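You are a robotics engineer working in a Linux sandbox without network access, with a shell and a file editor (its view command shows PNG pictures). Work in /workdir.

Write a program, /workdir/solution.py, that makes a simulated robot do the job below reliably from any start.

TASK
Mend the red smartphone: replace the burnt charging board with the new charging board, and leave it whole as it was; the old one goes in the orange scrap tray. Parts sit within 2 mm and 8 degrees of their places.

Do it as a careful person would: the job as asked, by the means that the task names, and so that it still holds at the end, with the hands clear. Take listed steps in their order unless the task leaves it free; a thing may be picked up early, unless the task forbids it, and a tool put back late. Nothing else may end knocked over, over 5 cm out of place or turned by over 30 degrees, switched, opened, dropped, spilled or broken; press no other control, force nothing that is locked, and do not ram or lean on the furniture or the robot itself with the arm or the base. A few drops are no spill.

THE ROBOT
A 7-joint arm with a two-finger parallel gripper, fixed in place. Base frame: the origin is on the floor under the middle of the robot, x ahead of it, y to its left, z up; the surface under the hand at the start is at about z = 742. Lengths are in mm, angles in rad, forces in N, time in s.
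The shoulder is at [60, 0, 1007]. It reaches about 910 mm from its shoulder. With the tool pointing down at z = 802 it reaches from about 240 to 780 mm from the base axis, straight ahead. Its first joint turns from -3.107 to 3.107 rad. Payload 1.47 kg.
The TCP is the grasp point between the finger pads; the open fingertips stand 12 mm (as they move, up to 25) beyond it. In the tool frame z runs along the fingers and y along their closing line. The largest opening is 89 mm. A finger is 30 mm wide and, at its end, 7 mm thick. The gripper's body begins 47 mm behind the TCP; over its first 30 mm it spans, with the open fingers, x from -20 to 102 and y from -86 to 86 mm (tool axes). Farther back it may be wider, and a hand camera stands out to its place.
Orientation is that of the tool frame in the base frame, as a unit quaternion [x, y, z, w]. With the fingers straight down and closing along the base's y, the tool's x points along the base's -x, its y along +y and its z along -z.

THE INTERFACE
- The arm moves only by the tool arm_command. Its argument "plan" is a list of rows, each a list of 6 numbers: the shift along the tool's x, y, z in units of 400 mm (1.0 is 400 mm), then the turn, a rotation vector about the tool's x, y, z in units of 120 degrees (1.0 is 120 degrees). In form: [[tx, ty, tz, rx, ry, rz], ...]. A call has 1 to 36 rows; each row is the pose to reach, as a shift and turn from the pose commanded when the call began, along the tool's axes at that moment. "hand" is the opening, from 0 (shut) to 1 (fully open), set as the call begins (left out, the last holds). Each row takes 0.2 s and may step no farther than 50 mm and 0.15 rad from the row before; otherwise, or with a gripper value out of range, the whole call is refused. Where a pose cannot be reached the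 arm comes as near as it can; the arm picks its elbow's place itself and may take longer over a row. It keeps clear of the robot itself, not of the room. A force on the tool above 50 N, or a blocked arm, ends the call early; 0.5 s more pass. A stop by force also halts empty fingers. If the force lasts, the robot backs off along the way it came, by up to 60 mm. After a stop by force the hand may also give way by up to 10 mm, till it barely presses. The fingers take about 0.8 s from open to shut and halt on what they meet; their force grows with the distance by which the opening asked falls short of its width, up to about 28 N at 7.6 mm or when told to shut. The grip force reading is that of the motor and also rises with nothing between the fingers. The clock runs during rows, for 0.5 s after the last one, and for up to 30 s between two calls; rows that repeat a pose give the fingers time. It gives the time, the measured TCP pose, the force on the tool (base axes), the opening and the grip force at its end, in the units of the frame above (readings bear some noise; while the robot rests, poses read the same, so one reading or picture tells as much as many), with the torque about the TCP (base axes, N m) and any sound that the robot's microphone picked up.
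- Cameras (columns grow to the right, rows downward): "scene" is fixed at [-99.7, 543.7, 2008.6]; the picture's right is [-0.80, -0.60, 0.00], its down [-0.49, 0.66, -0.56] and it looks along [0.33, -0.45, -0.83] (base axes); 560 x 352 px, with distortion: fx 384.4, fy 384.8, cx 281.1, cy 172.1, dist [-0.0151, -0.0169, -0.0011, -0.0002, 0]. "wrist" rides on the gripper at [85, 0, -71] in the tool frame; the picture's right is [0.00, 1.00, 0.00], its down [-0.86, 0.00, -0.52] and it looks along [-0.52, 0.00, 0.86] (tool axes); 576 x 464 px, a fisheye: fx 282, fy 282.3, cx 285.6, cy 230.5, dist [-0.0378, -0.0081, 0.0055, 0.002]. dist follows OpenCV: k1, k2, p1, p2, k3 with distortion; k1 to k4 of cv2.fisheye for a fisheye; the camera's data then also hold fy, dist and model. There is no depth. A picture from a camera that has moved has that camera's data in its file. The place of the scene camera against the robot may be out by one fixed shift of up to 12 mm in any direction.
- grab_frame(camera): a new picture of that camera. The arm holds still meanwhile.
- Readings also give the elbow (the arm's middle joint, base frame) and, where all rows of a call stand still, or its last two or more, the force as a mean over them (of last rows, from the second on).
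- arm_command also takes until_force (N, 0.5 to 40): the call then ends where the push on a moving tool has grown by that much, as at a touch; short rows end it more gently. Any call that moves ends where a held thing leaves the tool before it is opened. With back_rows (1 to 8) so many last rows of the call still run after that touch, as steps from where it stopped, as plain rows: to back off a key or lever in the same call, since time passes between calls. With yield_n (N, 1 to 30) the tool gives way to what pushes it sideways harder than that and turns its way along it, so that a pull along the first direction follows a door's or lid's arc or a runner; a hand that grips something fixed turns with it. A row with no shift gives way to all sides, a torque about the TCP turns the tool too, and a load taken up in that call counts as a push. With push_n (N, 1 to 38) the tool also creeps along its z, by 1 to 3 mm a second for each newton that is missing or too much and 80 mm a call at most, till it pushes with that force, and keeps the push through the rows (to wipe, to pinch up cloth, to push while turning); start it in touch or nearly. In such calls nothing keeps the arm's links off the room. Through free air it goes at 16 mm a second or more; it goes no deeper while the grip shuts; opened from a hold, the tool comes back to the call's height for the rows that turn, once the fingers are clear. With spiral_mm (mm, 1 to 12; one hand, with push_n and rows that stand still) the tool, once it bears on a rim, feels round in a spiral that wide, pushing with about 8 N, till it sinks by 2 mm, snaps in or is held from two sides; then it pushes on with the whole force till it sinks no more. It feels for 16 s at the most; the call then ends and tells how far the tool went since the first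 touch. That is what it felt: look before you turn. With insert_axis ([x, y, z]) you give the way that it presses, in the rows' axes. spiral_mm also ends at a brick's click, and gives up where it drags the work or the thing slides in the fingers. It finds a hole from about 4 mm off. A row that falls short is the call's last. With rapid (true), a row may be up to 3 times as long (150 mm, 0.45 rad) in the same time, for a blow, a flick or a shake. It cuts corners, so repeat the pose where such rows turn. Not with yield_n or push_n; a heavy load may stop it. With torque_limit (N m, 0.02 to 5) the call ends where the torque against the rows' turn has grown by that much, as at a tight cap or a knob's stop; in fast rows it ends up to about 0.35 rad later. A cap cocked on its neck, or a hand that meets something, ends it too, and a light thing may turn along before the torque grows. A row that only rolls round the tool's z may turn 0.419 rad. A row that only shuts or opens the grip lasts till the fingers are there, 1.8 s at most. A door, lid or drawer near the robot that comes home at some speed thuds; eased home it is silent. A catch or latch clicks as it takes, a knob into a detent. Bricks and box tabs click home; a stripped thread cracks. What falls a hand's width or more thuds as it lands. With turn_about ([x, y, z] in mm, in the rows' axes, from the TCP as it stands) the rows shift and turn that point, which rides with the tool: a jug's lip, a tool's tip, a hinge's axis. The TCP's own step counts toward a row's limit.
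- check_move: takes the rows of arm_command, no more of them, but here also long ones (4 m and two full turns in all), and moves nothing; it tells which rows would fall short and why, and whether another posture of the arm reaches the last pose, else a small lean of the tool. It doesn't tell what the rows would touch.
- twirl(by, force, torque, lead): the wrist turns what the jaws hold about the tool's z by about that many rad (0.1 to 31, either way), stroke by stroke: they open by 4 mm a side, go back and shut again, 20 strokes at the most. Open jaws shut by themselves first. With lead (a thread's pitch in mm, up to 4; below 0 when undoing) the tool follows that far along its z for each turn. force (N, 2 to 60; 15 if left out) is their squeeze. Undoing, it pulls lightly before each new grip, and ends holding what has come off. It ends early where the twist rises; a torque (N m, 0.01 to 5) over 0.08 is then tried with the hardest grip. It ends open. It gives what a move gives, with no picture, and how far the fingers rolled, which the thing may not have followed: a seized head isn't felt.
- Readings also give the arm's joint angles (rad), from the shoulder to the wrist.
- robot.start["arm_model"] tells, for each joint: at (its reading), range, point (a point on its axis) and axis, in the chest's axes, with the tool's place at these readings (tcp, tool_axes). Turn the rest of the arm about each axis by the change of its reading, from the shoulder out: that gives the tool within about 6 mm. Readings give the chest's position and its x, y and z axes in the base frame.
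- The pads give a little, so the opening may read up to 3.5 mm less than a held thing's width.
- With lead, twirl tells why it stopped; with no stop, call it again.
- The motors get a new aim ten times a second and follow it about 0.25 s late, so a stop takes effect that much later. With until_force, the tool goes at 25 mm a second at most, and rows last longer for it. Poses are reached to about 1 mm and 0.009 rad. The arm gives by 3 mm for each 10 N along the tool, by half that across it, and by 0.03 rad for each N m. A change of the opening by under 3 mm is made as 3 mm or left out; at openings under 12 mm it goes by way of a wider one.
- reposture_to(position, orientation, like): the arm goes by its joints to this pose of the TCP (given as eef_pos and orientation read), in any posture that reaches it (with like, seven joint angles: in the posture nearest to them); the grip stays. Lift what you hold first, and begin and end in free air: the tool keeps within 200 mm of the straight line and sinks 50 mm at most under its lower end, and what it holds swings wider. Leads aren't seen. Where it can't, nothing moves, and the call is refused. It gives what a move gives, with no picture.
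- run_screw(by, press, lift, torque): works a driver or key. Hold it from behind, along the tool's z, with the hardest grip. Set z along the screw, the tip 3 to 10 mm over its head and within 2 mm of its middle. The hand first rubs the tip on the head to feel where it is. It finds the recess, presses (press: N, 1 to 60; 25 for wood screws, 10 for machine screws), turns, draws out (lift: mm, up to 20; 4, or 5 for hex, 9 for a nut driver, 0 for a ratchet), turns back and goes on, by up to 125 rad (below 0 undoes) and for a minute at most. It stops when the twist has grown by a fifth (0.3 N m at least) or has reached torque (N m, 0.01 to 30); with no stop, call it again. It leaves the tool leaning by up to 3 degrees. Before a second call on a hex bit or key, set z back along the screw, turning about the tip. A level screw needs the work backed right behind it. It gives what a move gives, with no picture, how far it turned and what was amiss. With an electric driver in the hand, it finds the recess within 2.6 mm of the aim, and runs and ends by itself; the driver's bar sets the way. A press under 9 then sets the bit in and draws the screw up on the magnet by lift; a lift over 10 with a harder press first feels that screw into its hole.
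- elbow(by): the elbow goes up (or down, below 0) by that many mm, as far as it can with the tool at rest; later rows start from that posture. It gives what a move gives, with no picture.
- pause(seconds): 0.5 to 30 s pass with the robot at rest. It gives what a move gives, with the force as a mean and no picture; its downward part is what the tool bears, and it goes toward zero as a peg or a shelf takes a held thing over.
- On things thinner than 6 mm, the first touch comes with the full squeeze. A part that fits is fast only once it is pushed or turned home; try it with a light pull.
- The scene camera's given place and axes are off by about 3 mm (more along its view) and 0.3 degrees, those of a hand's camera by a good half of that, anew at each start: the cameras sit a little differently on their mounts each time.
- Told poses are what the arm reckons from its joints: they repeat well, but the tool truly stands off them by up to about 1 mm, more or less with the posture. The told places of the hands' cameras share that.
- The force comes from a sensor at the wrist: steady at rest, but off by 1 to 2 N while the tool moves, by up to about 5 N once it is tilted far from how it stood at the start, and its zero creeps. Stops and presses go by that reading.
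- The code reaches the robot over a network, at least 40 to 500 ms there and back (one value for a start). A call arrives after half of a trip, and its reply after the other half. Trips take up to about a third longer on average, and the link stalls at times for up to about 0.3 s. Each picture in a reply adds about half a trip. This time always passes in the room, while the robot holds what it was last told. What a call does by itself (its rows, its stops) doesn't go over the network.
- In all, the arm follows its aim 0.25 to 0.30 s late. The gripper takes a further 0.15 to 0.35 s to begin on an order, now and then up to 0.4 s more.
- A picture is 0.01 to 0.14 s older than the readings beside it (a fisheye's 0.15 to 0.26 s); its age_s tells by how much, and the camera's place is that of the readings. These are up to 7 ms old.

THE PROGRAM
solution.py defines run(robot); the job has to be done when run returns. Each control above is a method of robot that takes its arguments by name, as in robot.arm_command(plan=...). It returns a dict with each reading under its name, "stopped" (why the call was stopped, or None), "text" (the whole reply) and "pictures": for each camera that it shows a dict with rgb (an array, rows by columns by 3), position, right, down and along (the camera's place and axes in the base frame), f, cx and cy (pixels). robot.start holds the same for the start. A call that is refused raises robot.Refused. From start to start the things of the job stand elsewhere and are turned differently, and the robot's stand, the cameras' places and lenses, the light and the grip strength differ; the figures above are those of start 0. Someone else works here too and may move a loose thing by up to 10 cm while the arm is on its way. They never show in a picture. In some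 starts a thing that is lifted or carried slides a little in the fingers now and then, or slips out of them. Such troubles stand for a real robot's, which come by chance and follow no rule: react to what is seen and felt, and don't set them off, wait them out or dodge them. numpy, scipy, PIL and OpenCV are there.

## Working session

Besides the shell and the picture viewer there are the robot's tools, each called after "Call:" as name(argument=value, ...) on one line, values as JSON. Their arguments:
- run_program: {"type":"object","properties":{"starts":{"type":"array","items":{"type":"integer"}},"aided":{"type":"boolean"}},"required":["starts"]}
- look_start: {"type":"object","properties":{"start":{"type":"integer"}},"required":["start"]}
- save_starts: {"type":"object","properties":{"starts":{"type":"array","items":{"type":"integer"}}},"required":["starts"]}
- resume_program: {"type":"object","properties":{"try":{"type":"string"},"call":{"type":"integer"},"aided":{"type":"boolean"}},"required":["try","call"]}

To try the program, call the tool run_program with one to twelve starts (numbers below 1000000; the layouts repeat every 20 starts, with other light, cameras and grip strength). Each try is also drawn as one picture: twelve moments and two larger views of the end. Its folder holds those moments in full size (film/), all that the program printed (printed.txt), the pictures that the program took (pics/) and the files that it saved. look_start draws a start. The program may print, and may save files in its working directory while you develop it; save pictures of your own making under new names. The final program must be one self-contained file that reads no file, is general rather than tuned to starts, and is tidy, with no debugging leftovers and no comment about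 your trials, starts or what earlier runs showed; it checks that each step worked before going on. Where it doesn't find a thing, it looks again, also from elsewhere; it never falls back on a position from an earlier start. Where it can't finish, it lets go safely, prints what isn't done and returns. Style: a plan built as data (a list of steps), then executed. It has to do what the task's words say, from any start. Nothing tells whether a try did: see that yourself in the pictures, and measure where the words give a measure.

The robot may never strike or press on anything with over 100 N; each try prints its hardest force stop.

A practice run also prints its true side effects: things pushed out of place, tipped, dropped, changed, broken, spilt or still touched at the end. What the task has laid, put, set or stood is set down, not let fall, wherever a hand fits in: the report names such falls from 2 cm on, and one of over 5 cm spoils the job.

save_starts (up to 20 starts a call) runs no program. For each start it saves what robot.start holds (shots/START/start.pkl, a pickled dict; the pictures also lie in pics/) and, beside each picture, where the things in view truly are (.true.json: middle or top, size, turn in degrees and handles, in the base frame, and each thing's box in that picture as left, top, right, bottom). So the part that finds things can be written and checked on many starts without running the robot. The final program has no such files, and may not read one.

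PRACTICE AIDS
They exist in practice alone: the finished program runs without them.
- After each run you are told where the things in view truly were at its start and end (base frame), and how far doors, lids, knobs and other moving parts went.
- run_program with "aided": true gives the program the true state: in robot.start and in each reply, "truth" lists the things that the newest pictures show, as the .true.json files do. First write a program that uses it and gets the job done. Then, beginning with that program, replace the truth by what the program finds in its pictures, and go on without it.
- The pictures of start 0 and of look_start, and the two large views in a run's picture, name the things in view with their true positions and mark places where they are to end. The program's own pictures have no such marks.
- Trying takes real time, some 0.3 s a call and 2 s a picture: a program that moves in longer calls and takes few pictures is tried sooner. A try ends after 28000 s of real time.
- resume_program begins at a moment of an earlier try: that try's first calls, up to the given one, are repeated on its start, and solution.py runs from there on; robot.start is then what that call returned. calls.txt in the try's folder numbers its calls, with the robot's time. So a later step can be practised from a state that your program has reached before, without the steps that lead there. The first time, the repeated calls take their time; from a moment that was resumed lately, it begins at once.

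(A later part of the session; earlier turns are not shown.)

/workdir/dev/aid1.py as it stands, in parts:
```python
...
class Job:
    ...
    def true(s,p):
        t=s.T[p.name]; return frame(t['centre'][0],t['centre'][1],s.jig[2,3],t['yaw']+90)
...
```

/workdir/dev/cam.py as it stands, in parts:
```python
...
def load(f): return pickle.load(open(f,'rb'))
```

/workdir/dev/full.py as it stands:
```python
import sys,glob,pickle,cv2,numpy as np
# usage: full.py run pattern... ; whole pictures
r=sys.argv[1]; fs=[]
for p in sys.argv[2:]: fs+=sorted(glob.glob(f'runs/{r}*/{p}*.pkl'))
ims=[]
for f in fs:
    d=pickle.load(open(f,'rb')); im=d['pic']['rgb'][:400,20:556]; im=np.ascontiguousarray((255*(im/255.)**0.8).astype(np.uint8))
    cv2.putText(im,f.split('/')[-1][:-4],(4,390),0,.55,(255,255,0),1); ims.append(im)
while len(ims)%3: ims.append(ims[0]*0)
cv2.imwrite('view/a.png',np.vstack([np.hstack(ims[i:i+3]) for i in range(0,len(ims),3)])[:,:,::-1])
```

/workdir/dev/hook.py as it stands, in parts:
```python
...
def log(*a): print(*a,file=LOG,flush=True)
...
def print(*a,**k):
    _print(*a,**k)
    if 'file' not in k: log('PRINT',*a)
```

```bash
cd /workdir && sed -n '164,215p' runs/027_start25/moves.txt | cut -c1-170; sed -n '/^39[0-9] /p;/^40[0-2] /p' runs/027_start25/moves.txt | cut -c1-170
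```

```text
202 349.1 travel/look_at 4 [ 78.  -63.9  74.8] 0 F [0.0, 0.8, -0.4] w 58.0 
204 353.3 travel/look_at 13 [ 42.2 -98.2  75.5] -90 F [-0.1, 0.8, 0.1] w 58.0 
206 358.1 travel/pick_up 10 [ 40.6 -61.4  64. ] -22 F [-0.1, 0.2, -0.3] w 58.0 
207 359.0 pick_up/move_part 1 [ 43.4 -55.8  46.3] -22 F [0.7, 4.4, 11.5] w 60.0 
208 360.5 touch/pick_up 17 [ 44.2 -54.3  45.7] -21 F [-1.3, 0.4, 2.2] w 58.8 stopped in row 4: the force on the tool changed by as much as was asked; the commanded pose n
209 362.1 touch/pick_up 4 [ 44.3 -53.8  45.1] -21 F [-0.97, 0.64, 2.8] w 60.0 
210 363.6 touch/pick_up 23 [ 44.4 -53.5  45. ] -21 F [-0.6, 0.4, 2.4] w 60.0 stopped in row 4: the force on the tool changed by as much as was asked; the commanded pose n
211 365.2 touch/pick_up 4 [ 44.2 -54.   45.1] -21 F [-0.39, 0.83, 3.45] w 60.0 
212 366.4 travel/pick_up 2 [ 43.  -55.2  63. ] -21 F [0.3, 0.7, -0.2] w 59.2 
213 367.3 travel/pick_up 1 [ 40.5 -61.5  64.5] -21 F [0.2, 0.7, 0.2] w 59.2 
214 368.5 travel/pick_up 2 [ 49.1 -64.5  64.3] -22 F [0.0, 0.8, -0.1] w 59.2 
215 369.6 pick_up/move_part 1 [ 50.9 -60.3  43.6] -21 F [0.7, 3.1, 9.0] w 60.8 
216 371.2 touch/pick_up 16 [ 51.8 -58.9  43.1] -22 F [-0.7, -0.4, 2.1] w 59.6 stopped in row 4: the force on the tool changed by as much as was asked; the commanded pose 
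217 372.8 touch/pick_up 4 [ 51.9 -58.5  42.8] -22 F [-0.49, 0.16, 3.06] w 60.0 
218 374.0 travel/pick_up 2 [ 51.  -59.3  63.4] -22 F [0.2, 0.6, 0.1] w 59.2 
219 375.0 travel/pick_up 1 [ 48.8 -65.1  64.1] -22 F [0.1, 0.3, 0.0] w 59.2 
220 376.2 travel/pick_up 2 [ 32.5 -58.3  64.3] -22 F [-0.2, 0.4, -0.4] w 59.2 
221 377.2 pick_up/move_part 1 [ 35.4 -52.   45.5] -21 F [0.4, 5.4, 11.4] w 61.2 
222 378.8 touch/pick_up 17 [ 36.2 -49.7  44.8] -21 F [-0.6, 0.2, 2.6] w 60.0 stopped in row 4: the force on the tool changed by as much as was asked; the commanded pose n
223 380.3 touch/pick_up 4 [ 36.2 -49.5  44.5] -21 F [-0.5, 0.76, 3.27] w 60.0 
224 381.6 travel/pick_up 2 [ 35.7 -51.5  62.8] -21 F [0.2, 0.6, 0.0] w 59.2 
225 382.5 travel/pick_up 1 [ 32.1 -57.9  64.1] -21 F [0.5, 0.8, 0.0] w 59.2 
226 386.0 travel/pick_up 13 [ 45.7 -50.   64.3] -112 F [0.0, 0.5, -0.2] w 76.0 
227 387.0 pick_up/move_part 1 [ 45.  -49.5  39.8] -111 F [-4.8, -2.4, 12.6] w 78.4 
228 388.2 touch/pick_up 16 [ 45.4 -49.5  40.7] -111 F [-0.5, -1.0, 3.9] w 76.8 stopped in row 2: the force on the tool changed by as much as was asked; the commanded pose
229 389.8 touch/pick_up 4 [ 44.6 -49.6  40.5] -112 F [-1.17, 0.05, 6.35] w 77.2 
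230 391.1 travel/pick_up 3 [ 44.4 -50.4  61.6] -112 F [-0.3, 0.5, -0.4] w 76.0 
231 392.3 travel/pick_up 2 [ 36.6 -72.8  64.8] -111 F [0.1, 0.5, -0.2] w 76.0 
232 394.1 pick_up/move_part 1 [ 37.1 -71.8  32.5] -111 F [-0.3, 0.5, -0.2] w 76.0 
233 396.5 touch/pick_up 11 [ 37.4 -71.6  24.5] -111 F [-0.2, 0.1, 0.6] w 76.4 stopped in row 8: the force on the tool changed by as much as was asked; the commanded pose 
234 398.9 touch/pick_up 4 [ 36.8 -72.2  23.1] -111 F [0.21, -0.25, 0.31] w 76.0 
235 400.9 touch/pick_up 5 [ 35.9 -72.2  16.9] -111 F [-0.2, 0.0, 0.7] w 76.0 stopped in row 5: the force on the tool changed by as much as was asked; the commanded pose n
236 402.6 touch/pick_up 4 [ 36.1 -72.3  16.8] -111 F [-1.29, -0.77, 3.26] w 76.4 
237 403.8 pick_up/move_part 2 [ 36.1 -72.5  17.6] -111 F [0.4, 0.3, -0.1] w 76.0 
238 406.1 jaws/shut_on 6 [ 37.3 -71.9  21.4] -111 F [-0.59, -0.18, 3.66] w 58.8 
239 408.2 jaws/recover 6 [ 37.3 -71.9  21.4] -111 F [-0.77, -0.28, 4.72] w 58.8 
240 409.8 travel/recover 4 [ 36.1 -72.1  64. ] -111 F [-0.2, 0.5, -0.3] w 58.0 
241 411.0 travel/recover 2 [ 35.9 -72.2  64. ] -111 F [-0.1, 0.5, -0.4] w 58.0 
242 412.8 travel/look_at 4 [-50.6 -16.5  63.6] -90 F [-0.1, 0.4, -0.1] w 58.0 
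244 416.7 travel/look_at 13 [ 75.9 -62.  110.1] 0 F [0.0, 0.6, -0.2] w 58.0 
246 421.8 travel/look_at 2 [ 71.5 -60.9  75.7] 0 F [0.3, 0.5, -0.2] w 58.0 
248 425.9 travel/look_at 13 [ 35.1 -96.1  75. ] -90 F [0.4, 0.5, -0.3] w 58.0 
250 430.6 travel/pick_up 10 [ 34.  -59.7  63.2] -22 F [0.1, -0.1, -0.3] w 58.0 
251 431.6 pick_up/move_part 1 [ 37.5 -54.9  46.4] -22 F [0.4, 4.1, 10.6] w 60.0 
252 433.2 touch/pick_up 17 [ 38.3 -53.5  46. ] -22 F [-0.4, -0.2, 1.9] w 58.8 stopped in row 4: the force on the tool changed by as much as was asked; the commanded pose 
253 434.8 touch/pick_up 4 [ 38.4 -53.2  45.7] -22 F [-0.16, 0.3, 3.24] w 58.8 
254 435.9 travel/pick_up 2 [ 37.6 -53.7  62.5] -22 F [-0.1, 0.3, -0.6] w 58.0 
255 436.9 travel/pick_up 1 [ 34.9 -60.2  64.8] -22 F [0.2, 0.4, -0.1] w 58.0 
256 438.1 travel/pick_up 2 [ 43.2 -63.8  64.7] -22 F [-0.1, 0.4, -0.2] w 58.0 
257 439.1 pick_up/move_part 1 [ 45.1 -59.4  43.8] -22 F [-0.2, 3.1, 8.9] w 59.6 
258 440.7 touch/pick_up 16 [ 45.8 -57.8  43.1] -22 F [-0.6, -0.1, 1.8] w 58.8 stopped in row 4: the force on the tool changed by as much as was asked; the commanded pose 
259 442.3 touch/pick_up 4 [ 45.6 -58.1  43.2] -22 F [0.19, 0.48, 2.73] w 58.8 
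390 647.0 touch/pick_up 4 [ 45.5 -58.4  43.6] -22 F [-0.82, -0.02, 3.19] w 59.2 
391 648.1 travel/pick_up 2 [ 44.5 -59.1  63. ] -22 F [-0.2, 0.4, 0.0] w 58.4 
392 649.1 travel/pick_up 1 [ 43.8 -63.3  64.1] -22 F [-0.2, 0.4, 0.1] w 58.4 
393 650.3 travel/pick_up 2 [ 27.1 -56.2  64.3] -22 F [-0.2, 0.3, 0.2] w 58.4 
394 651.3 pick_up/move_part 1 [ 29.7 -51.1  46.2] -22 F [0.2, 3.6, 11.2] w 60.4 
395 652.9 touch/pick_up 17 [ 30.  -50.   45.7] -22 F [-1.2, -0.8, 3.2] w 60.4 stopped in row 4: the force on the tool changed by as much as was asked; the commanded pose 
396 654.4 touch/pick_up 4 [ 30.9 -47.6  47.7] -22 F [-1.2, 1.35, 6.21] w 60.0 
397 655.6 travel/pick_up 2 [ 28.9 -50.2  62.8] -22 F [-0.3, -0.1, 0.1] w 59.6 
398 656.6 travel/pick_up 1 [ 26.8 -56.4  64.1] -22 F [-0.3, 0.1, 0.2] w 59.6 
399 659.9 travel/pick_up 13 [ 40.  -48.4  64.5] -112 F [-0.3, 0.3, 0.2] w 76.4 
400 661.1 pick_up/move_part 1 [ 40.1 -49.2  41. ] -112 F [0.0, 0.0, 3.3] w 76.8 stopped in row 1: the force on the tool passed its limit at 50 N (the readings are from af
401 663.1 jaws/recover 6 [ 39.8 -49.   40.8] -112 F [0.05, -0.24, 3.29] w 76.8 
402 664.3 travel/recover 2 [ 38.7 -48.2  63.3] -112 F [-0.3, 0.2, 0.0] w 76.4 
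```

```bash
cd /workdir && cp runs/027_start25/film.png view/b.png; python3 dev/full.py 027_start25 033 034 039 040 043 044
```

```text
(no output)
```

View /workdir/view/a.png

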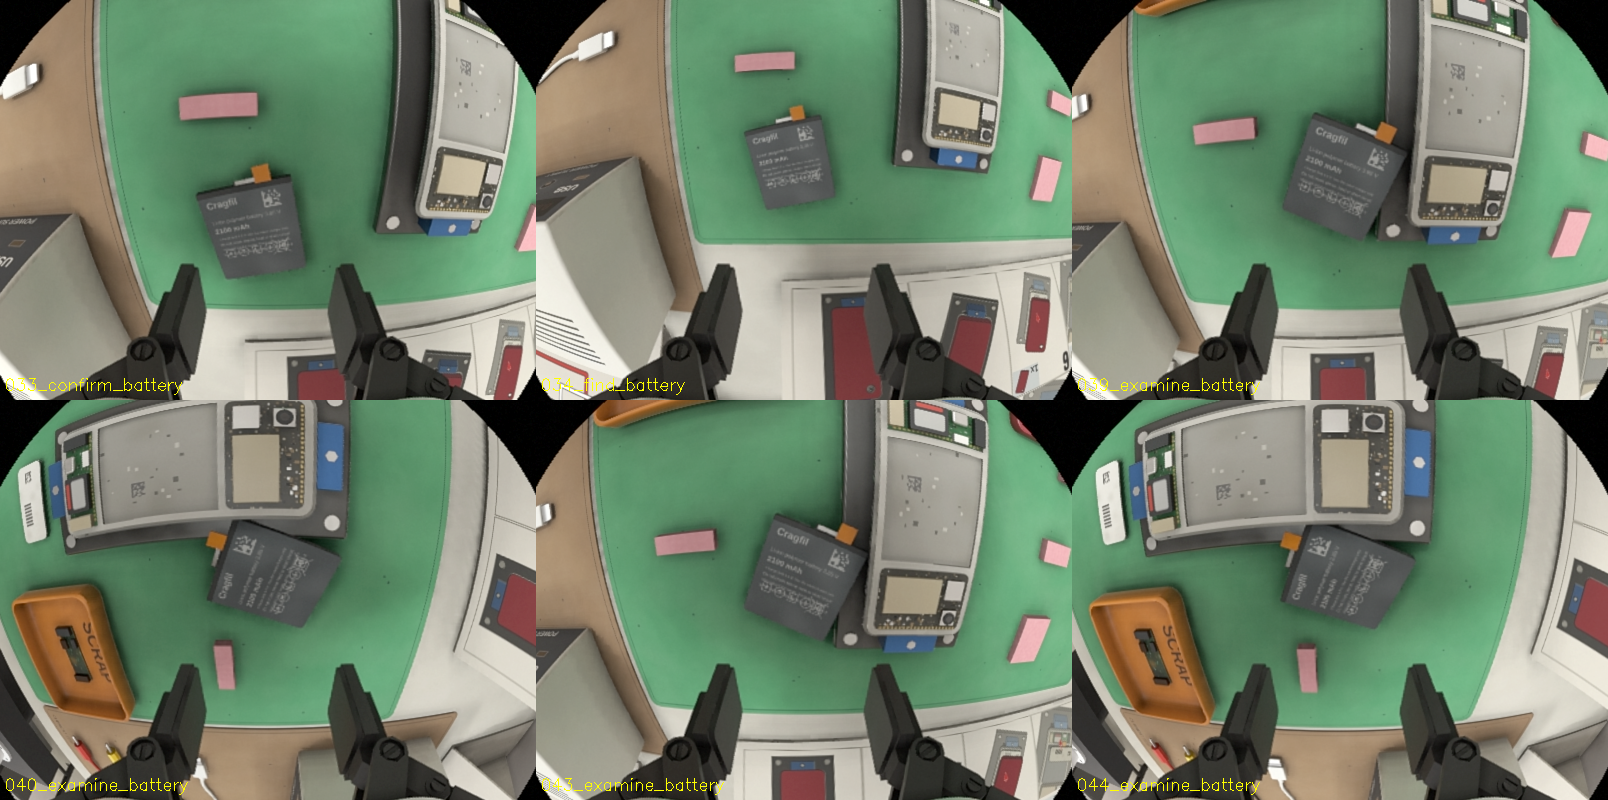

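```bash
cd /workdir && awk '$1>=164 && $1<=198' runs/027_start25/moves.txt | cut -c1-150; grep -h "left the tool" runs/02[4-7]*/log.txt | wc -l; for d in runs/02[4-7]*; do grep -H "left the tool" $d/moves.txt 2>/dev/null | cut -c6-130; done
```

```text
165 281.5 travel/look_at 13 [  89.9 -102.    63.9] 0 F [0.2, 0.7, 0.1] w 22.0 
167 283.7 travel/pick_up 2 [  84.  -101.9   63.9] 0 F [0.3, 0.1, -0.4] w 55.2 
168 284.8 pick_up/move_part 1 [  83.9 -102.7   31.3] 0 F [0.0, 0.1, -0.3] w 55.2 
169 287.5 touch/pick_up 9 [  84.1 -101.6   21.9] 0 F [0.0, 0.2, 0.2] w 55.2 stopped in row 9: the force on the tool changed by as much as was asked; t
170 289.1 touch/pick_up 4 [  83.9 -101.9   21.9] 0 F [-0.3, 0.71, 2.46] w 55.2 
171 290.1 settle/pick_up 1 [  83.6 -102.3   23.9] 0 F [0.2, 0.5, -0.3] w 55.2 
172 292.4 jaws/shut_on 6 [  83.7 -102.1   24.1] 0 F [0.11, 0.58, 0.02] w 50.0 
173 294.0 pick_up/move_part 4 [  83.6 -101.8   39.6] 0 F [0.0, 0.2, -0.2] w 50.0 
174 295.4 travel/refit 3 [  83.2 -102.1   63.7] 0 F [0.2, 0.5, -0.2] w 41.2 stopped in row 3: the held thing left the tool; the commanded pose is now 
175 297.8 jaws/recover 6 [  83.3 -102.1   63.7] 0 F [0.19, 0.45, -0.29] w 58.0 
176 299.0 travel/recover 2 [  83.3 -102.1   63.7] 0 F [0.1, 0.4, -0.4] w 58.0 
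177 302.4 travel/look_at 13 [-49.3 -16.7  64.2] -89 F [0.4, 0.7, -0.1] w 58.0 
179 306.3 travel/look_at 13 [  89.6 -102.6   64. ] 0 F [-0.1, 0.1, 0.0] w 58.0 
181 308.5 travel/look_at 3 [ 113.9 -102.3  110.7] 0 F [-0.5, 0.6, 0.3] w 58.0 
183 313.6 travel/look_at 2 [ 113.8 -110.    74.2] 0 F [0.1, 0.4, -0.1] w 58.0 
185 317.8 travel/look_at 13 [  80.2 -146.3   75.4] -90 F [0.3, 0.2, -0.1] w 58.0 
187 323.2 travel/pick_up 14 [  80.4 -110.5   64. ] 11 F [0.0, 0.4, -0.1] w 55.2 
188 324.4 pick_up/move_part 1 [  80.1 -110.2   31.1] 11 F [0.1, 0.5, -0.1] w 55.2 
189 326.9 touch/pick_up 9 [  80.1 -110.9   22.2] 11 F [-0.2, 0.3, 0.4] w 55.2 stopped in row 9: the force on the tool changed by as much as was asked;
190 328.5 touch/pick_up 4 [  80.2 -110.9   22.1] 11 F [-1.24, -0.51, 3.21] w 55.2 
191 329.5 settle/pick_up 1 [  80.7 -110.2   23.4] 11 F [0.4, 0.5, 0.4] w 55.2 
192 332.1 jaws/shut_on 6 [  80.6 -110.3   23.1] 11 F [0.35, 0.32, 0.11] w 50.0 
193 333.7 pick_up/move_part 4 [  80.5 -110.3   38. ] 11 F [0.3, 0.3, -0.5] w 50.0 
194 335.2 travel/lay_aside 3 [  80.3 -110.2   63.5] 11 F [0.3, 0.7, -0.6] w 50.0 
195 337.4 travel/lay_aside 18 [ 6.8 13.5 64.1] 7 F [0.0, 0.3, -0.3] w 41.2 stopped in row 7: the held thing left the tool; the commanded pose is now t
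196 339.9 jaws/recover 6 [ 7.  13.6 64.2] 7 F [0.14, 0.61, -0.06] w 58.0 
197 341.1 travel/recover 2 [ 7.  13.6 64.2] 7 F [0.2, 0.8, -0.2] w 58.0 
198 342.4 travel/look_at 2 [16.3 13.8 63.5] 7 F [0.1, 0.8, -0.5] w 58.0 
11
025_start16/moves.txt:116 229.0 travel/scrap 4 [-137.7   32.1   63.7] -3 F [0.3, -0.4, 0.4] w 41.2 stopped in row 4: the held
025_start19/moves.txt:148 266.1 pick_up/move_part 1 [  23.  -153.4   21.7] -32 F [0.5, -0.3, 0.2] w 60.1 stopped in row 1: th
027_start20/moves.txt:114 229.1 travel/scrap 4 [-132.3  -17.6   63.6] -7 F [-0.8, -0.9, -0.4] w 41.3 stopped in row 4: the he
027_start25/moves.txt:174 295.4 travel/refit 3 [  83.2 -102.1   63.7] 0 F [0.2, 0.5, -0.2] w 41.2 stopped in row 3: the held 
027_start25/moves.txt:195 337.4 travel/lay_aside 18 [ 6.8 13.5 64.1] 7 F [0.0, 0.3, -0.3] w 41.2 stopped in row 7: the held t
027_start29/moves.txt:137 202.3 travel/lay_aside 10 [ 20.8 -98.3  63.6] 1 F [0.2, -0.5, 0.1] w 41.1 stopped in row 7: the hel
027_start32/moves.txt:90 156.4 take_out/move_part 13 [-50.  -4.  61.] -90 F [0.1, -0.3, 0.3] w 5.9 stopped in row 6: the held
```

```bash
cd /workdir && python3 dev/full.py 027_start26 001 002 009 012 013 014
```

```text
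(no output)
```

View /workdir/view/a.png

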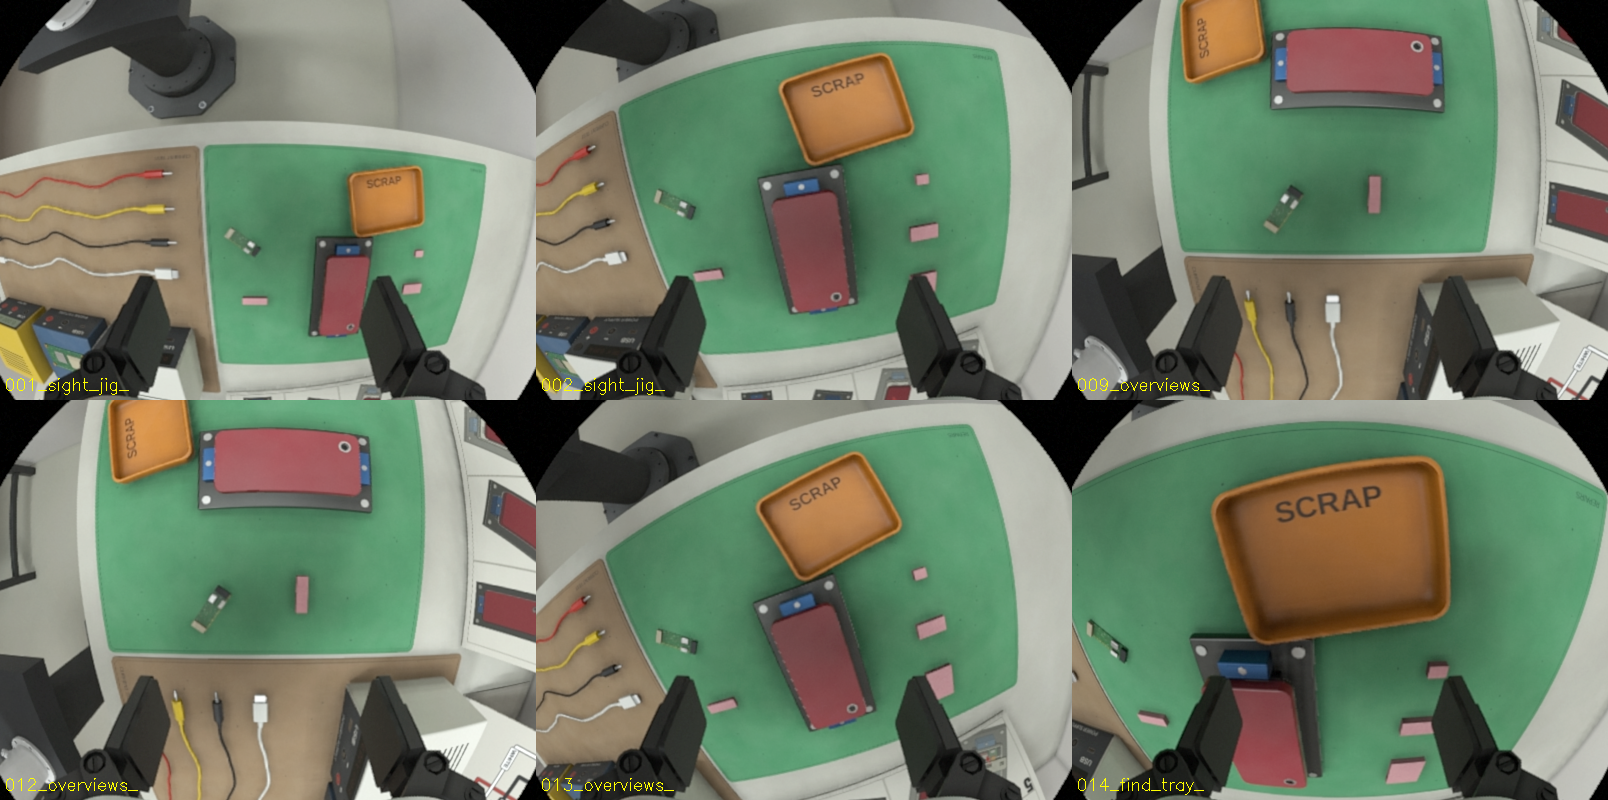

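```bash
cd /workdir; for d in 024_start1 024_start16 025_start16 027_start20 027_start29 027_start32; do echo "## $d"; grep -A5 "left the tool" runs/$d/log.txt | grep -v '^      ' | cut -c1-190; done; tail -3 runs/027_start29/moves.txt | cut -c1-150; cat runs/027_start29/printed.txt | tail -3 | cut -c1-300
```

```text
## 024_start1
    ! call 125 [] stopped in row 1: the held thing left the tool; the commanded pose is now the measured one w 26.6 [0.1, 0.0, 0.3]
PRINT burnt board: the part slipped out of the fingers
  examine 20 [ -71.09 -132.13    0.   -104.15    0.  ] -> [ -74.46 -126.85    5.15 -102.9     2.76] truth [ -74. -126.    6.] -103.0 0
  shut True w 50.0 off [ 0.87 -1.06  3.52 -2.73 -0.88 -0.21] F [-0.61 -0.86  2.07] z 5.15
  tray [ -69.59 -132.48    0.    -14.12    0.  ] {'name': 'orange scrap tray', 'top': [401.0, 168.0, 746.0], 'size': [100.0, 76.0], 'yaw': -14.0}
  down True [ -69.59 -132.48    5.32 -104.31    2.88]
## 024_start16
    ! call 122 [] stopped in row 1: the held thing left the tool; the commanded pose is now the measured one w 0.0 [0.4, 0.0, 0.5]
PRINT burnt board: the part slipped out of the fingers
  examine 20 [-136.94   34.33    0.     -2.98    0.  ] -> [-137.6    30.26    4.34   -2.92    0.75] truth [-137.   31.    5.] -3.0 0
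  shut True w 50.0 off [-0.63  0.58  2.6   0.84  0.18  0.01] F [ 0.34 -0.15  2.23] z 4.34
  tray [-136.93   33.29    0.     87.04    0.  ] {'name': 'orange scrap tray', 'top': [434.0, 432.0, 746.0], 'size': [100.0, 76.0], 'yaw': 87.0}
  down True [-136.93   33.29    4.38   -2.95    0.84]
--
    ! call 193 [] stopped in row 7: the held thing left the tool; the commanded pose is now the measured one w 0.0 [0.3, -0.5, 0.3]
PRINT new board: the part slipped out of the fingers
  examine 26 [-25.88  85.54   0.    -0.11   0.  ] -> None truth [ 9. 78.  1.] 40.0 180
  examine 28 [ 33.16 -55.34  24.7   25.     0.  ] -> None truth [ 9. 78.  1.] 40.0 180
  examine 30 [-64.1  -47.93  24.7  -55.     0.  ] -> None truth [ 9. 78.  1.] 40.0 180
  examine 32 [-72.92 -44.41   0.   -20.     0.  ] -> None truth [ 9. 78.  1.] 40.0 180
## 025_start16
    ! call 116 [] stopped in row 4: the held thing left the tool; the commanded pose is now the measured one w 41.2 [0.3, -0.4, 0.4]
PRINT The burnt board: it slipped out of the fingers.
  confirm 23 None None truth [-134.   34.    6.] -2.0 0
  examine 26 [-135.38   33.95    4.     -3.23    0.  ] -> [-133.9    33.28    4.     -2.42    0.  ] truth [-134.   34.    6.] -2.0 0
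  shut True w 50.0 off [-0.11  0.73 -0.17  0.12  0.34  0.15] F [ 0.25 -0.36  0.76] z 4.18
  tray [-136.84   31.58    0.     86.79    0.  ] [-136.   33.    4.]
## 027_start20
    ! call 114 [] stopped in row 4: the held thing left the tool; the commanded pose is now the measured one w 41.3 [-0.8, -0.9, -0.4]
PRINT The burnt board: it slipped out of the fingers.
  confirm 23 None None truth [-116.  -13.    6.] -49.0 180
  examine 26 [-116.39  -13.38    4.    -46.85    0.  ] -> [-114.74  -14.1     4.    -48.65    0.  ] truth [-116.  -13.    6.] -49.0 180
    ! call 149 [] stopped in row 1: the force on the tool passed its limit at 50 N (the readings are from after the stop); the commanded pose is now the measured one w 21.1 [-0.6, -0.3, 0.8]
PRINT The burnt board: the arm was stopped by something in its way.
## 027_start29
    ! call 137 [] stopped in row 7: the held thing left the tool; the commanded pose is now the measured one w 41.1 [0.2, -0.5, 0.1]
end calls 143 t 215.4 cpu 22
## 027_start32
    ! call 90 ['heard: pop'] stopped in row 6: the held thing left the tool; the commanded pose is now the measured one w 5.9 [0.1, -0.3, 0.3]
PRINT The speaker: it slipped out of the fingers.
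  confirm 20 [-46.17  -4.32  25.    -0.79   0.  ] [ 3.83  2.68 -0.79] truth [-45.  -4.  27.] -1.0 3
  shut True w 15.2 off [ 0.48  0.02  0.04  0.14  0.22 -0.18] F [-0.25 -0.18  0.08] z 25.0
  down True [-36.    72.     0.04   0.     0.18]
  confirm 22 [-36.25  72.32   0.     0.48   0.  ] [-0.38  0.05  0.39] truth [-36.  73.   2.] 0.0 0
141 212.9 let_go/stand_clear 4 [ 20.2 -98.3  41.3] 1 F [0.1, 0.3, -0.1] w 48.0 
142 214.0 travel/stand_clear 2 [ 20.4 -98.1  63.8] 1 F [-0.1, -0.1, 0.1] w 48.0 
143 215.4 travel/stand_clear 4 [ 20.7 -98.3 150.7] 1 F [0.1, -0.1, -0.1] w 48.0 
The burnt board: the tray is out of reach.
The burnt board: the tray is out of reach.
Stopped, since the burnt board could not be moved. Not done: throw out: burnt board; put in: new board; put in: speaker; put in: battery; put in: bottom cover; put in: battery cover; throw out: burnt board.
```

```bash
cd /workdir && ls shots | head -30; python3 - <<'E'
import json,glob,numpy as np
for s in range(20):
    T={}
    for f in glob.glob(f'shots/{s}/pics/*.true.json'):
        d=json.load(open(f)); d=d if isinstance(d,list) else d.get('things',d)
        for t in d: T[t['name']]=t
    if s==0: print(list(T)); print(T.get('orange scrap tray'))
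    def c(n):
        t=T.get(n)
        if not t: return None
        p=t.get('centre',t.get('middle',t.get('top'))); return np.array(p[:2]),t.get('yaw',t.get('turn'))
    j=c('battery cover'); 
    if j is None: print(s,None); continue
    print(s,j[0],*[(n,None if c(n) is None else ((c(n)[0]-j[0]).tolist(),c(n)[1])) for n in ('orange scrap tray','new charging board')])
E
```

```text
0
1
10
11
12
13
14
15
16
17
18
19
2
3
4
5
6
7
8
9
['new charging board', 'battery cover', 'orange scrap tray', 'black plug', 'white plug', 'yellow plug', 'red plug', 'scrap tray']
{'name': 'orange scrap tray', 'top': [337.0, 382.0, 746.0], 'size': [100.0, 76.0], 'yaw': 83.0}
0 [470. 400.] ('orange scrap tray', ([-133.0, -18.0], 83.0)) ('new charging board', ([-116.0, -145.0], -58.0))
1 [470. 300.] ('orange scrap tray', ([-70.0, -132.0], -14.0)) ('new charging board', ([25.0, -178.0], -96.0))
2 [470. 350.] ('orange scrap tray', ([-80.0, -143.0], 75.0)) ('new charging board', ([32.0, -121.0], -83.0))
3 [520. 300.] ('orange scrap tray', ([-105.0, -118.0], -90.0)) ('new charging board', ([74.0, -118.0], -122.0))
4 [520. 450.] ('orange scrap tray', ([98.0, -140.0], 8.0)) ('new charging board', ([-36.0, -103.0], -90.0))
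5 [570. 350.] ('orange scrap tray', ([-105.0, -118.0], -90.0)) ('new charging board', ([-28.0, -181.0], -103.0))
6 [570. 450.] ('orange scrap tray', ([-136.0, 56.0], 100.0)) ('new charging board', ([-74.0, -140.0], -127.0))
7 [620. 400.] ('orange scrap tray', ([-66.0, -131.0], -99.0)) ('new charging board', ([43.0, -154.0], -105.0))
8 [570. 400.] ('orange scrap tray', ([-105.0, -118.0], -90.0)) ('new charging board', ([-17.0, -108.0], -116.0))
9 [570. 350.] ('orange scrap tray', ([105.0, -122.0], 2.0)) ('new charging board', ([-21.0, -177.0], -85.0))
10 [470. 400.] ('orange scrap tray', ([-105.0, -118.0], -90.0)) ('new charging board', ([71.0, -118.0], -85.0))
11 [470. 300.] ('orange scrap tray', ([-105.0, -118.0], -90.0)) ('new charging board', ([-2.0, -111.0], -84.0))
12 [570. 450.] ('orange scrap tray', ([-105.0, -118.0], -90.0)) ('new charging board', ([-19.0, -110.0], -114.0))
13 [570. 350.] ('orange scrap tray', ([-91.0, -96.0], 140.0)) ('new charging board', ([61.0, -134.0], -89.0))
14 [570. 300.] ('orange scrap tray', ([-109.0, -97.0], 161.0)) ('new charging board', ([-2.0, -162.0], -96.0))
15 [570. 450.] ('orange scrap tray', ([-105.0, -118.0], -90.0)) ('new charging board', ([69.0, -103.0], -113.0))
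16 [570. 400.] ('orange scrap tray', ([-136.0, 33.0], 87.0)) ('new charging board', ([-52.0, -129.0], -55.0))
17 [520. 300.] ('orange scrap tray', ([-101.0, -109.0], -80.0)) ('new charging board', None)
18 [470. 450.] ('orange scrap tray', ([-105.0, -118.0], -90.0)) ('new charging board', ([60.0, -139.0], -113.0))
19 [570. 350.] ('orange scrap tray', ([-130.0, 51.0], 64.0)) ('new charging board', ([16.0, -149.0], -122.0))
```

```bash
cd /workdir && ls runs/024_start16/*.pkl | sed -n '24,30p'; python3 - <<'E'
import pickle,glob,cv2,numpy as np
ims=[]
for f in sorted(glob.glob('runs/024_start16/02[4-6]*.pkl'))+sorted(glob.glob('runs/027_start20/02[3-6]*.pkl'))[:3]:
    d=pickle.load(open(f,'rb')); im=d['pic']['rgb'][:400,20:556]; im=np.ascontiguousarray((255*(im/255.)**0.8).astype(np.uint8))
    cv2.putText(im,f[5:-4],(4,390),0,.55,(255,255,0),1); ims.append(im)
cv2.imwrite('view/a.png',np.vstack([np.hstack(ims[i:i+3]) for i in range(0,len(ims),3)])[:,:,::-1])
E
```

```text
runs/024_start16/024_examine_newboard.pkl
runs/024_start16/025_examine_newboard.pkl
runs/024_start16/026_examine_newboard.pkl
runs/024_start16/027_overviews_newboard.pkl
runs/024_start16/028_examine_newboard.pkl
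runs/024_start16/029_examine_newboard.pkl
runs/024_start16/030_examine_newboard.pkl
```

View /workdir/view/a.png

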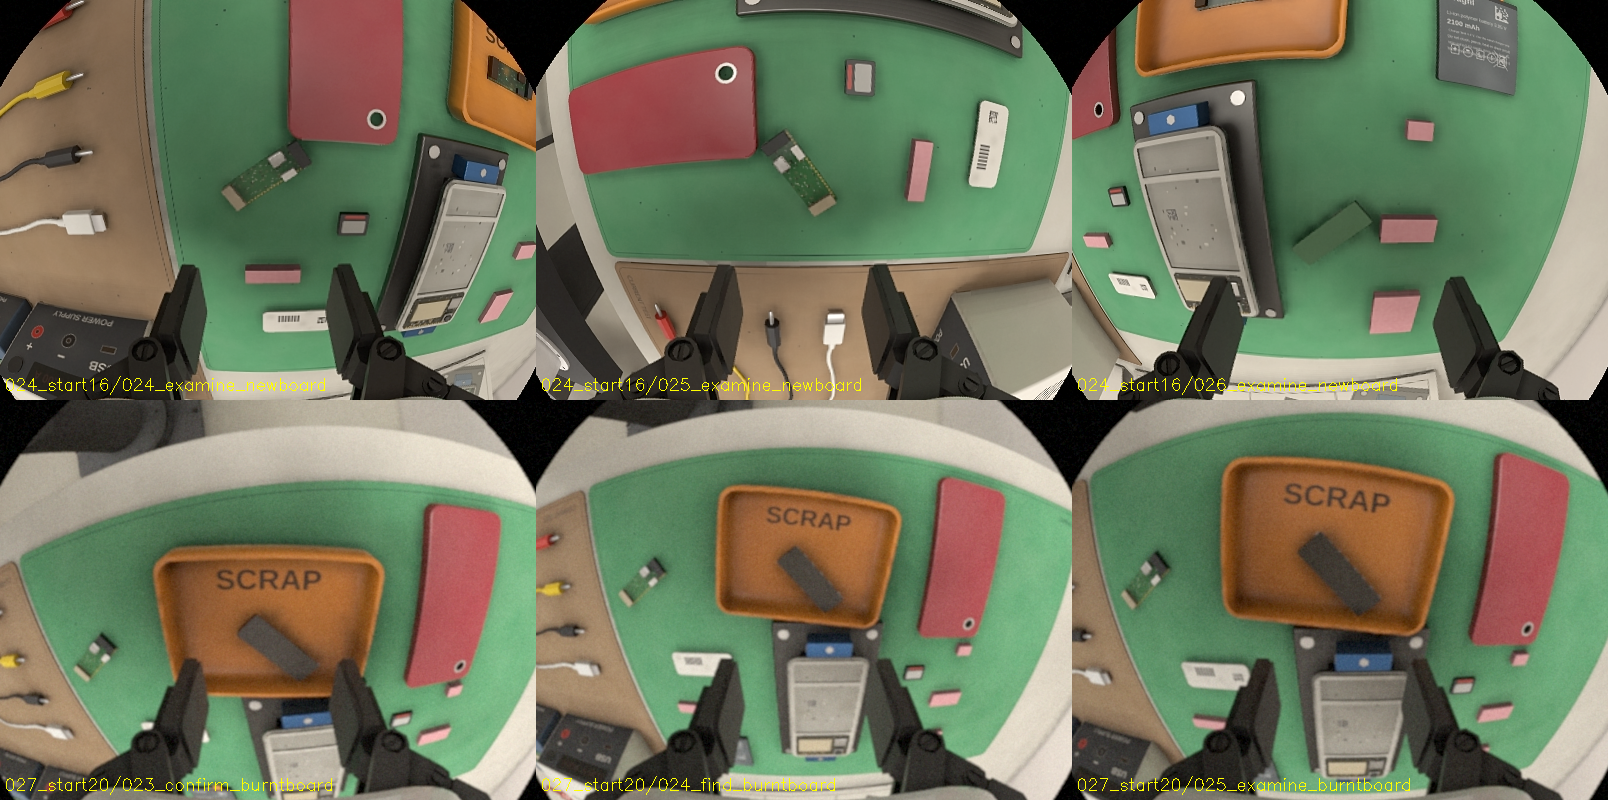

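```bash
cd /workdir && cat dev/mk_resume.py | head -30; cat src/b_cam.py | head -50; sed -n '198,206p' runs/027_start25/calls.txt | cut -c1-150; ls runs/027_start25/*.pkl | sed -n '37,41p'; grep -B3 -A12 "does not sit" runs/027_start35/log.txt | cut -c1-170
```

```text
# usage: mk_resume.py RUN TAG -> prints python that restores Job state from that picture's pkl
import sys,glob,pickle,numpy as np
d=pickle.load(open(sorted(glob.glob(f'runs/{sys.argv[1]}*/*{sys.argv[2]}.pkl'))[0],'rb'))
r=lambda a:'None' if a is None else 'np.array(%s)'%np.round(a,6).tolist()
print('def restore(s):\n    s.mount=%s; s.jig=%s; s.arm.hand=%s'%(r(d['mount']),r(d['jig']),r(d['hand'])))
for k,(p,h) in d['P'].items(): print(f'    s.P[{k!r}].pose={r(p)}; s.P[{k!r}].held={r(h)}; s.P[{k!r}].key={k!r}')


# ---------------------------------------------------------------- pictures

def camera_mount(start):
    """The pose of the hand's camera in the tool frame, as it is told."""
    data = start["pictures"]["wrist"]
    camera = frame(*data["position"])
    camera[:3, :3] = Rotation.from_matrix(np.column_stack([data["right"], data["down"], data["along"]])).as_matrix()
    return inv(told_pose(start)) @ camera


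class Picture:
    """A fisheye picture of the hand's camera, taken at a pose of the tool."""

    def __init__(self, data, tool, mount):
        self.data, self.tool, self.mount = data, tool, mount
        self.rgb = np.asarray(data["rgb"], np.float32)

    @property
    def pose(self):
        return self.tool @ self.mount

    def project(self, points):
        pose = self.pose
        local = (np.asarray(points, float) - pose[:3, 3]) @ pose[:3, :3]
        radius = np.maximum(norm(local[..., :2], axis=-1), 1e-9)
        angle = np.arctan2(radius, local[..., 2])
        bent = angle * np.polyval(np.r_[self.data["dist"][3::-1], 1.0], angle ** 2)
        flat = local[..., :2] * (bent / radius)[..., None]
        return flat * [self.data["f"], self.data["fy"]] + [self.data["cx"], self.data["cy"]]

    def sample(self, image, points):
        pixels = self.project(points).astype(np.float32)
        return cv2.remap(image, pixels[..., 0], pixels[..., 1], cv2.INTER_LINEAR)


def grid(pose, half_x, half_y, cell):
    """Points on a frame's xy plane: columns run along its x, rows along its y."""
    xs, ys = (np.arange(-round(half / cell), round(half / cell) + 1) * cell for half in (half_x, half_y))
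    x, y = np.meshgrid(xs, ys)
    return carry(pose, np.dstack([x, y, np.zeros_like(x)]))


# The jig's frame: on the mat, under the middle of the phone, x toward the phone's top.
SCREWS = [((x, y, 10.0), 3.9) for x in (-73.9, 73.9) for y in (-33.05, 33.05)]
SCREWS += [((x, 0.0, 23.4), 2.6) for x in (-69.4, 69.4)]


def find_screw(picture, place, radius):
198 342.4 s arm_command
199 342.6 s grab_frame
200 344.4 s arm_command
201 344.6 s grab_frame
202 349.1 s arm_command
203 349.3 s grab_frame
204 353.3 s arm_command
205 353.6 s grab_frame
206 358.1 s arm_command
runs/027_start25/037_confirm_battery.pkl
runs/027_start25/038_find_battery.pkl
runs/027_start25/039_examine_battery.pkl
runs/027_start25/040_examine_battery.pkl
runs/027_start25/041_confirm_battery.pkl
      [ 0.35 -0.02 -0.15] [-0.3 -0.7  2.6]
  -> True
  confirm 36 [-44.7    1.04  25.     0.12   0.  ] [1.9  1.04 0.12] truth [-46.   0.  27.] 0.0 0
PRINT The bottom cover: it does not sit in its place.
  confirm 37 [-46.31   0.14  25.     0.     0.  ] [-1.61 -0.9  -0.12] truth [-46.   0.  27.] 0.0 0
  shut True w 54.9 off [ 0.08 -0.05 -0.14  0.23 -0.   -0.05] F [ 0.34 -0.45  0.15] z 25.0
    ! call 237 ['heard: pop'] None w 54.9 [0.2, 0.1, -0.3]
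  down True [-118.    -4.     0.1    0.     0.2]
  confirm 39 [-117.37   -4.82    0.     -0.19    0.  ] [ 0.84 -1.29 -0.08] truth [-118.   -4.    2.] 0.0 0
PRINT The bottom cover: it has to be taken anew.
  confirm 40 [-11.59   0.21  23.3   -0.27   0.  ] [ 0.02 -0.67 -0.04] truth [-12.   0.  26.] 0.0 0
  confirm 41 [-118.75   -3.99    0.      0.03    0.  ] [-1.39  0.83  0.22] truth [-118.   -4.    2.] 0.0 0
  shut True w 54.9 off [ 0.14  0.3   0.08 -0.   -0.11 -0.37] F [ 0.31 -0.05  0.41] z -0.08
  hold 42 -0.18 truth [-46.   0.  36.] -1.0 0 [-46.69   0.52  33.92  -0.17   0.41]
      [0.1  0.08 1.32] [-0.47 -0.29  3.24]
  sunk True
```

```bash
cd /workdir && sed -n '/== speaker refit/,/== battery refit/p' runs/027_start33/log.txt | cut -c1-170 | head -70
```

```text
== speaker refit call 168 t 301.2 pic 31
  confirm 32 [-26.26  77.68   0.     0.79   0.  ] [-0.36 -0.47  0.6 ] truth [-26.  79.   1.] 0.0 0
  shut True w 14.8 off [-0.17  0.44 -0.26  0.03  0.05  0.01] F [ 0.2   0.2  -0.24] z -0.12
  hold 33 -0.04 truth [-50.  -6.  35.] 0.0 0 [-50.13  -6.66  34.08  -0.12   0.21]
      [ 0.3  -0.12  0.48] [-0.6  -0.8   2.99]
  sunk True
      [ 0.3  -0.22  0.48] [-0.62 -0.34  4.7 ]
      [ 0.3  -0.22  0.38] [-2.15 -1.47  8.07]
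      [ 0.2  -0.22  0.38] [-1.41 -1.96 10.26]
      [ 0.2  -0.22  0.38] [-1.68 -1.83 12.64]
      [ 0.1  -0.22  0.18] [-1.81 -1.54 14.85]
      [ 0.2  -0.12  0.08] [-3.17 -2.61 18.26]
      [ 0.1  -0.12 -0.32] [-3.26 -2.35 20.66]
      [-0.   -0.12 -0.32] [-3.33 -1.97 23.24]
    ! call 193 ['heard: snap'] None w 15.1 [-3.2, -1.2, 25.4]
      [-0.1  -0.22 -0.52] [-3.48 -1.77 25.52]
    ! call 194 ['heard: pop'] None w 15.1 [-0.2, -0.5, 2.1]
      [-0.3  -0.22  0.18] [-0.4 -0.9  2.3]
  -> False
      [ 0.4  -0.15 11.72] [ 0.  -0.4 -0.2]
      [-0.1   0.35  7.32] [-0.3 -0.4 -0.1]
      [0.1  0.45 1.42] [ 0.  -0.6  0.6]
      [-0.    0.35  1.32] [-0.28 -0.54  3.14]
      [-0.    0.35  1.22] [-0.54 -0.8   4.67]
      [-0.1   0.35  1.12] [-0.59 -0.57  7.12]
      [-0.    0.35  1.02] [-2.   -1.72 10.53]
      [-0.1   0.35  0.92] [-2.09 -1.56 13.07]
      [-0.4   0.35  0.72] [-1.24 -1.8  15.48]
      [-0.3   0.35  0.72] [-2.64 -2.99 18.91]
      [-0.4   0.35  0.62] [-2.94 -3.   21.62]
      [-0.5   0.25  0.52] [-3.03 -2.91 24.29]
      [-0.5   0.25  0.52] [-2.99 -2.68 26.84]
      [-0.6   0.25  0.42] [-3.01 -2.53 29.36]
      [-0.6   0.25  0.42] [-4.56 -3.75 32.82]
      [-0.7   0.25  0.32] [-3.84 -4.26 35.26]
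      [-0.8   0.25  0.32] [-4.24 -4.4  38.07]
      [-0.8   0.25  0.22] [-4.34 -4.32 40.62]
      [-0.6   0.75  1.02] [-0.1 -0.5  2.8]
  -> False
  pressed False
  confirm 34 [-50.14  -7.64  25.    -0.31   0.  ] [-0.14 -0.64 -0.31] truth [-50.  -7.  27.] 0.0 0
PRINT The speaker: it does not sit in its place.
  confirm 35 [-49.92  -7.67  25.     0.37   0.  ] [ 0.22 -0.03  0.68] truth [-50.  -7.  27.] 0.0 0
  shut True w 14.8 off [-0.24  0.33  0.05 -0.03 -0.19  0.07] F [ 0.41  0.08 -0.18] z 25.0
  down True [-32.    76.     0.03   0.     0.14]
  confirm 37 [-31.41  77.08   0.     0.02   0.  ] [0.67 0.83 0.31] truth [-32.  77.   1.] 0.0 0
PRINT The speaker: it has to be taken anew.
  confirm 38 [-48.88   0.22  23.3    2.3    0.  ] [-0.2   0.54  2.36] truth [-50.   0.  25.] 0.0 0
  confirm 39 [-31.34  76.96   0.    -0.47   0.  ] [ 0.07 -0.12 -0.49] truth [-32.  77.   1.] 0.0 0
  shut True w 14.8 off [-0.21 -0.34  0.27  0.03  0.3  -0.03] F [ 0.47  0.01 -0.43] z 0.11
  hold 40 -0.27 truth [-50.  -6.  35.] 0.0 1 [-49.66  -6.89  33.84  -0.04   0.28]
      [ 0.3  -0.06  0.62] [-0.25 -0.27  2.85]
  sunk True
      [0.5  0.24 0.62] [-0.12 -0.81  6.35]
      [0.4  0.14 0.52] [-0.2   0.11  7.51]
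      [0.4  0.34 0.52] [-0.83 -1.28 10.61]
      [ 0.2   0.14 -0.28] [-0.77 -0.99 12.49]
      [ 0.1   0.14 -0.18] [0.6 0.  0.6]
  -> False
    ! call 263 ['heard: snap'] None w 22.1 [0.3, 0.2, -0.4]
  confirm 41 [-49.67  -6.57  25.     0.41   0.  ] [0.33 0.43 0.41] truth [-50.  -6.  25.] 0.0 0
== battery refit call 266 t 463.2 pic 41
```

```bash
cd /workdir && python3 - <<'E'
import glob,re,numpy as np,collections
np.set_printoptions(precision=2,suppress=True,linewidth=170)
S=collections.defaultdict(list)
for f in sorted(glob.glob('runs/02[67]*/log.txt')):
    cur=None;prev=''
    for l in open(f):
        if l.startswith('=='): w=l.split(' call')[0][3:]; cur=w
        m=re.findall(r'\[([^\]]*)\]',l)
        if l.startswith('  confirm') and 'None' not in l:
            o=np.array(m[1].split(),float); p=np.array(m[0].split(),float)
            k='seat' if p[2]>20 else 'down' if prev.startswith('  down') else 'again'
            S[cur,k].append(o)
        if l.startswith('  hold'): S[cur,'hold'].append([float(l.split()[2])])
        prev=l
for k,v in sorted(S.items()):
    v=np.array(v); print(k,len(v),'mean',v.mean(0),'sd',v.std(0),'max',abs(v).max(0))
E
```

```text
('battery cover lay_aside', 'down') 15 mean [ 0.31  0.01 -0.21] sd [0.33 0.39 0.1 ] max [1.01 0.71 0.49]
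('battery cover refit', 'again') 26 mean [-0.11  0.03  0.04] sd [0.22 0.22 0.2 ] max [0.56 0.75 0.57]
('battery cover refit', 'hold') 13 mean [-0.5] sd [0.34] max [1.42]
('battery cover refit', 'seat') 13 mean [ 0.75  0.14 -0.06] sd [0.17 0.2  0.14] max [0.96 0.53 0.31]
('battery lay_aside', 'down') 15 mean [ 0.35  0.31 -0.5 ] sd [0.48 0.32 0.18] max [1.81 1.1  0.76]
('battery refit', 'again') 14 mean [-0.12 -0.11 -0.05] sd [0.41 0.15 0.17] max [1.22 0.48 0.27]
('battery refit', 'hold') 13 mean [-0.42] sd [0.36] max [1.14]
('battery refit', 'seat') 21 mean [ 0.09  0.12 -0.25] sd [0.22 0.32 0.57] max [0.48 0.92 1.24]
('bottom cover lay_aside', 'down') 15 mean [0.02 0.11 0.09] sd [0.23 0.27 0.21] max [0.53 0.52 0.57]
('bottom cover refit', 'again') 14 mean [-0.   -0.    0.11] sd [0.48 0.32 0.23] max [1.39 0.83 0.58]
('bottom cover refit', 'down') 1 mean [ 0.84 -1.29 -0.08] sd [0. 0. 0.] max [0.84 1.29 0.08]
('bottom cover refit', 'hold') 14 mean [0.29] sd [0.24] max [0.72]
('bottom cover refit', 'seat') 16 mean [ 0.26  0.02 -0.25] sd [0.64 0.41 0.48] max [1.9  1.04 1.34]
('burnt board scrap', 'again') 15 mean [-0.1   0.19  0.24] sd [0.76 0.51 0.43] max [2.08 1.6  1.61]
('new board refit', 'again') 17 mean [0.05 0.05 0.04] sd [0.19 0.19 0.33] max [0.54 0.49 0.74]
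('new board refit', 'down') 4 mean [ 0.28  0.67 -0.21] sd [0.25 0.74 0.22] max [0.7  1.68 0.54]
('new board refit', 'hold') 14 mean [0.18] sd [0.46] max [1.01]
('new board refit', 'seat') 14 mean [0.32 0.02 1.08] sd [0.19 0.26 0.59] max [0.68 0.52 2.29]
('speaker lay_aside', 'down') 15 mean [0.09 0.03 0.21] sd [0.29 0.39 0.38] max [0.71 1.13 0.71]
('speaker lay_aside', 'seat') 1 mean [ 3.83  2.68 -0.79] sd [0. 0. 0.] max [3.83 2.68 0.79]
('speaker refit', 'again') 15 mean [ 0.15 -0.14 -0.17] sd [0.28 0.19 0.6 ] max [0.59 0.47 1.22]
('speaker refit', 'down') 1 mean [0.67 0.83 0.31] sd [0. 0. 0.] max [0.67 0.83 0.31]
('speaker refit', 'hold') 15 mean [-0.16] sd [0.3] max [0.61]
('speaker refit', 'seat') 18 mean [0.32 0.18 0.29] sd [0.26 0.37 1.1 ] max [0.87 0.93 2.36]
```

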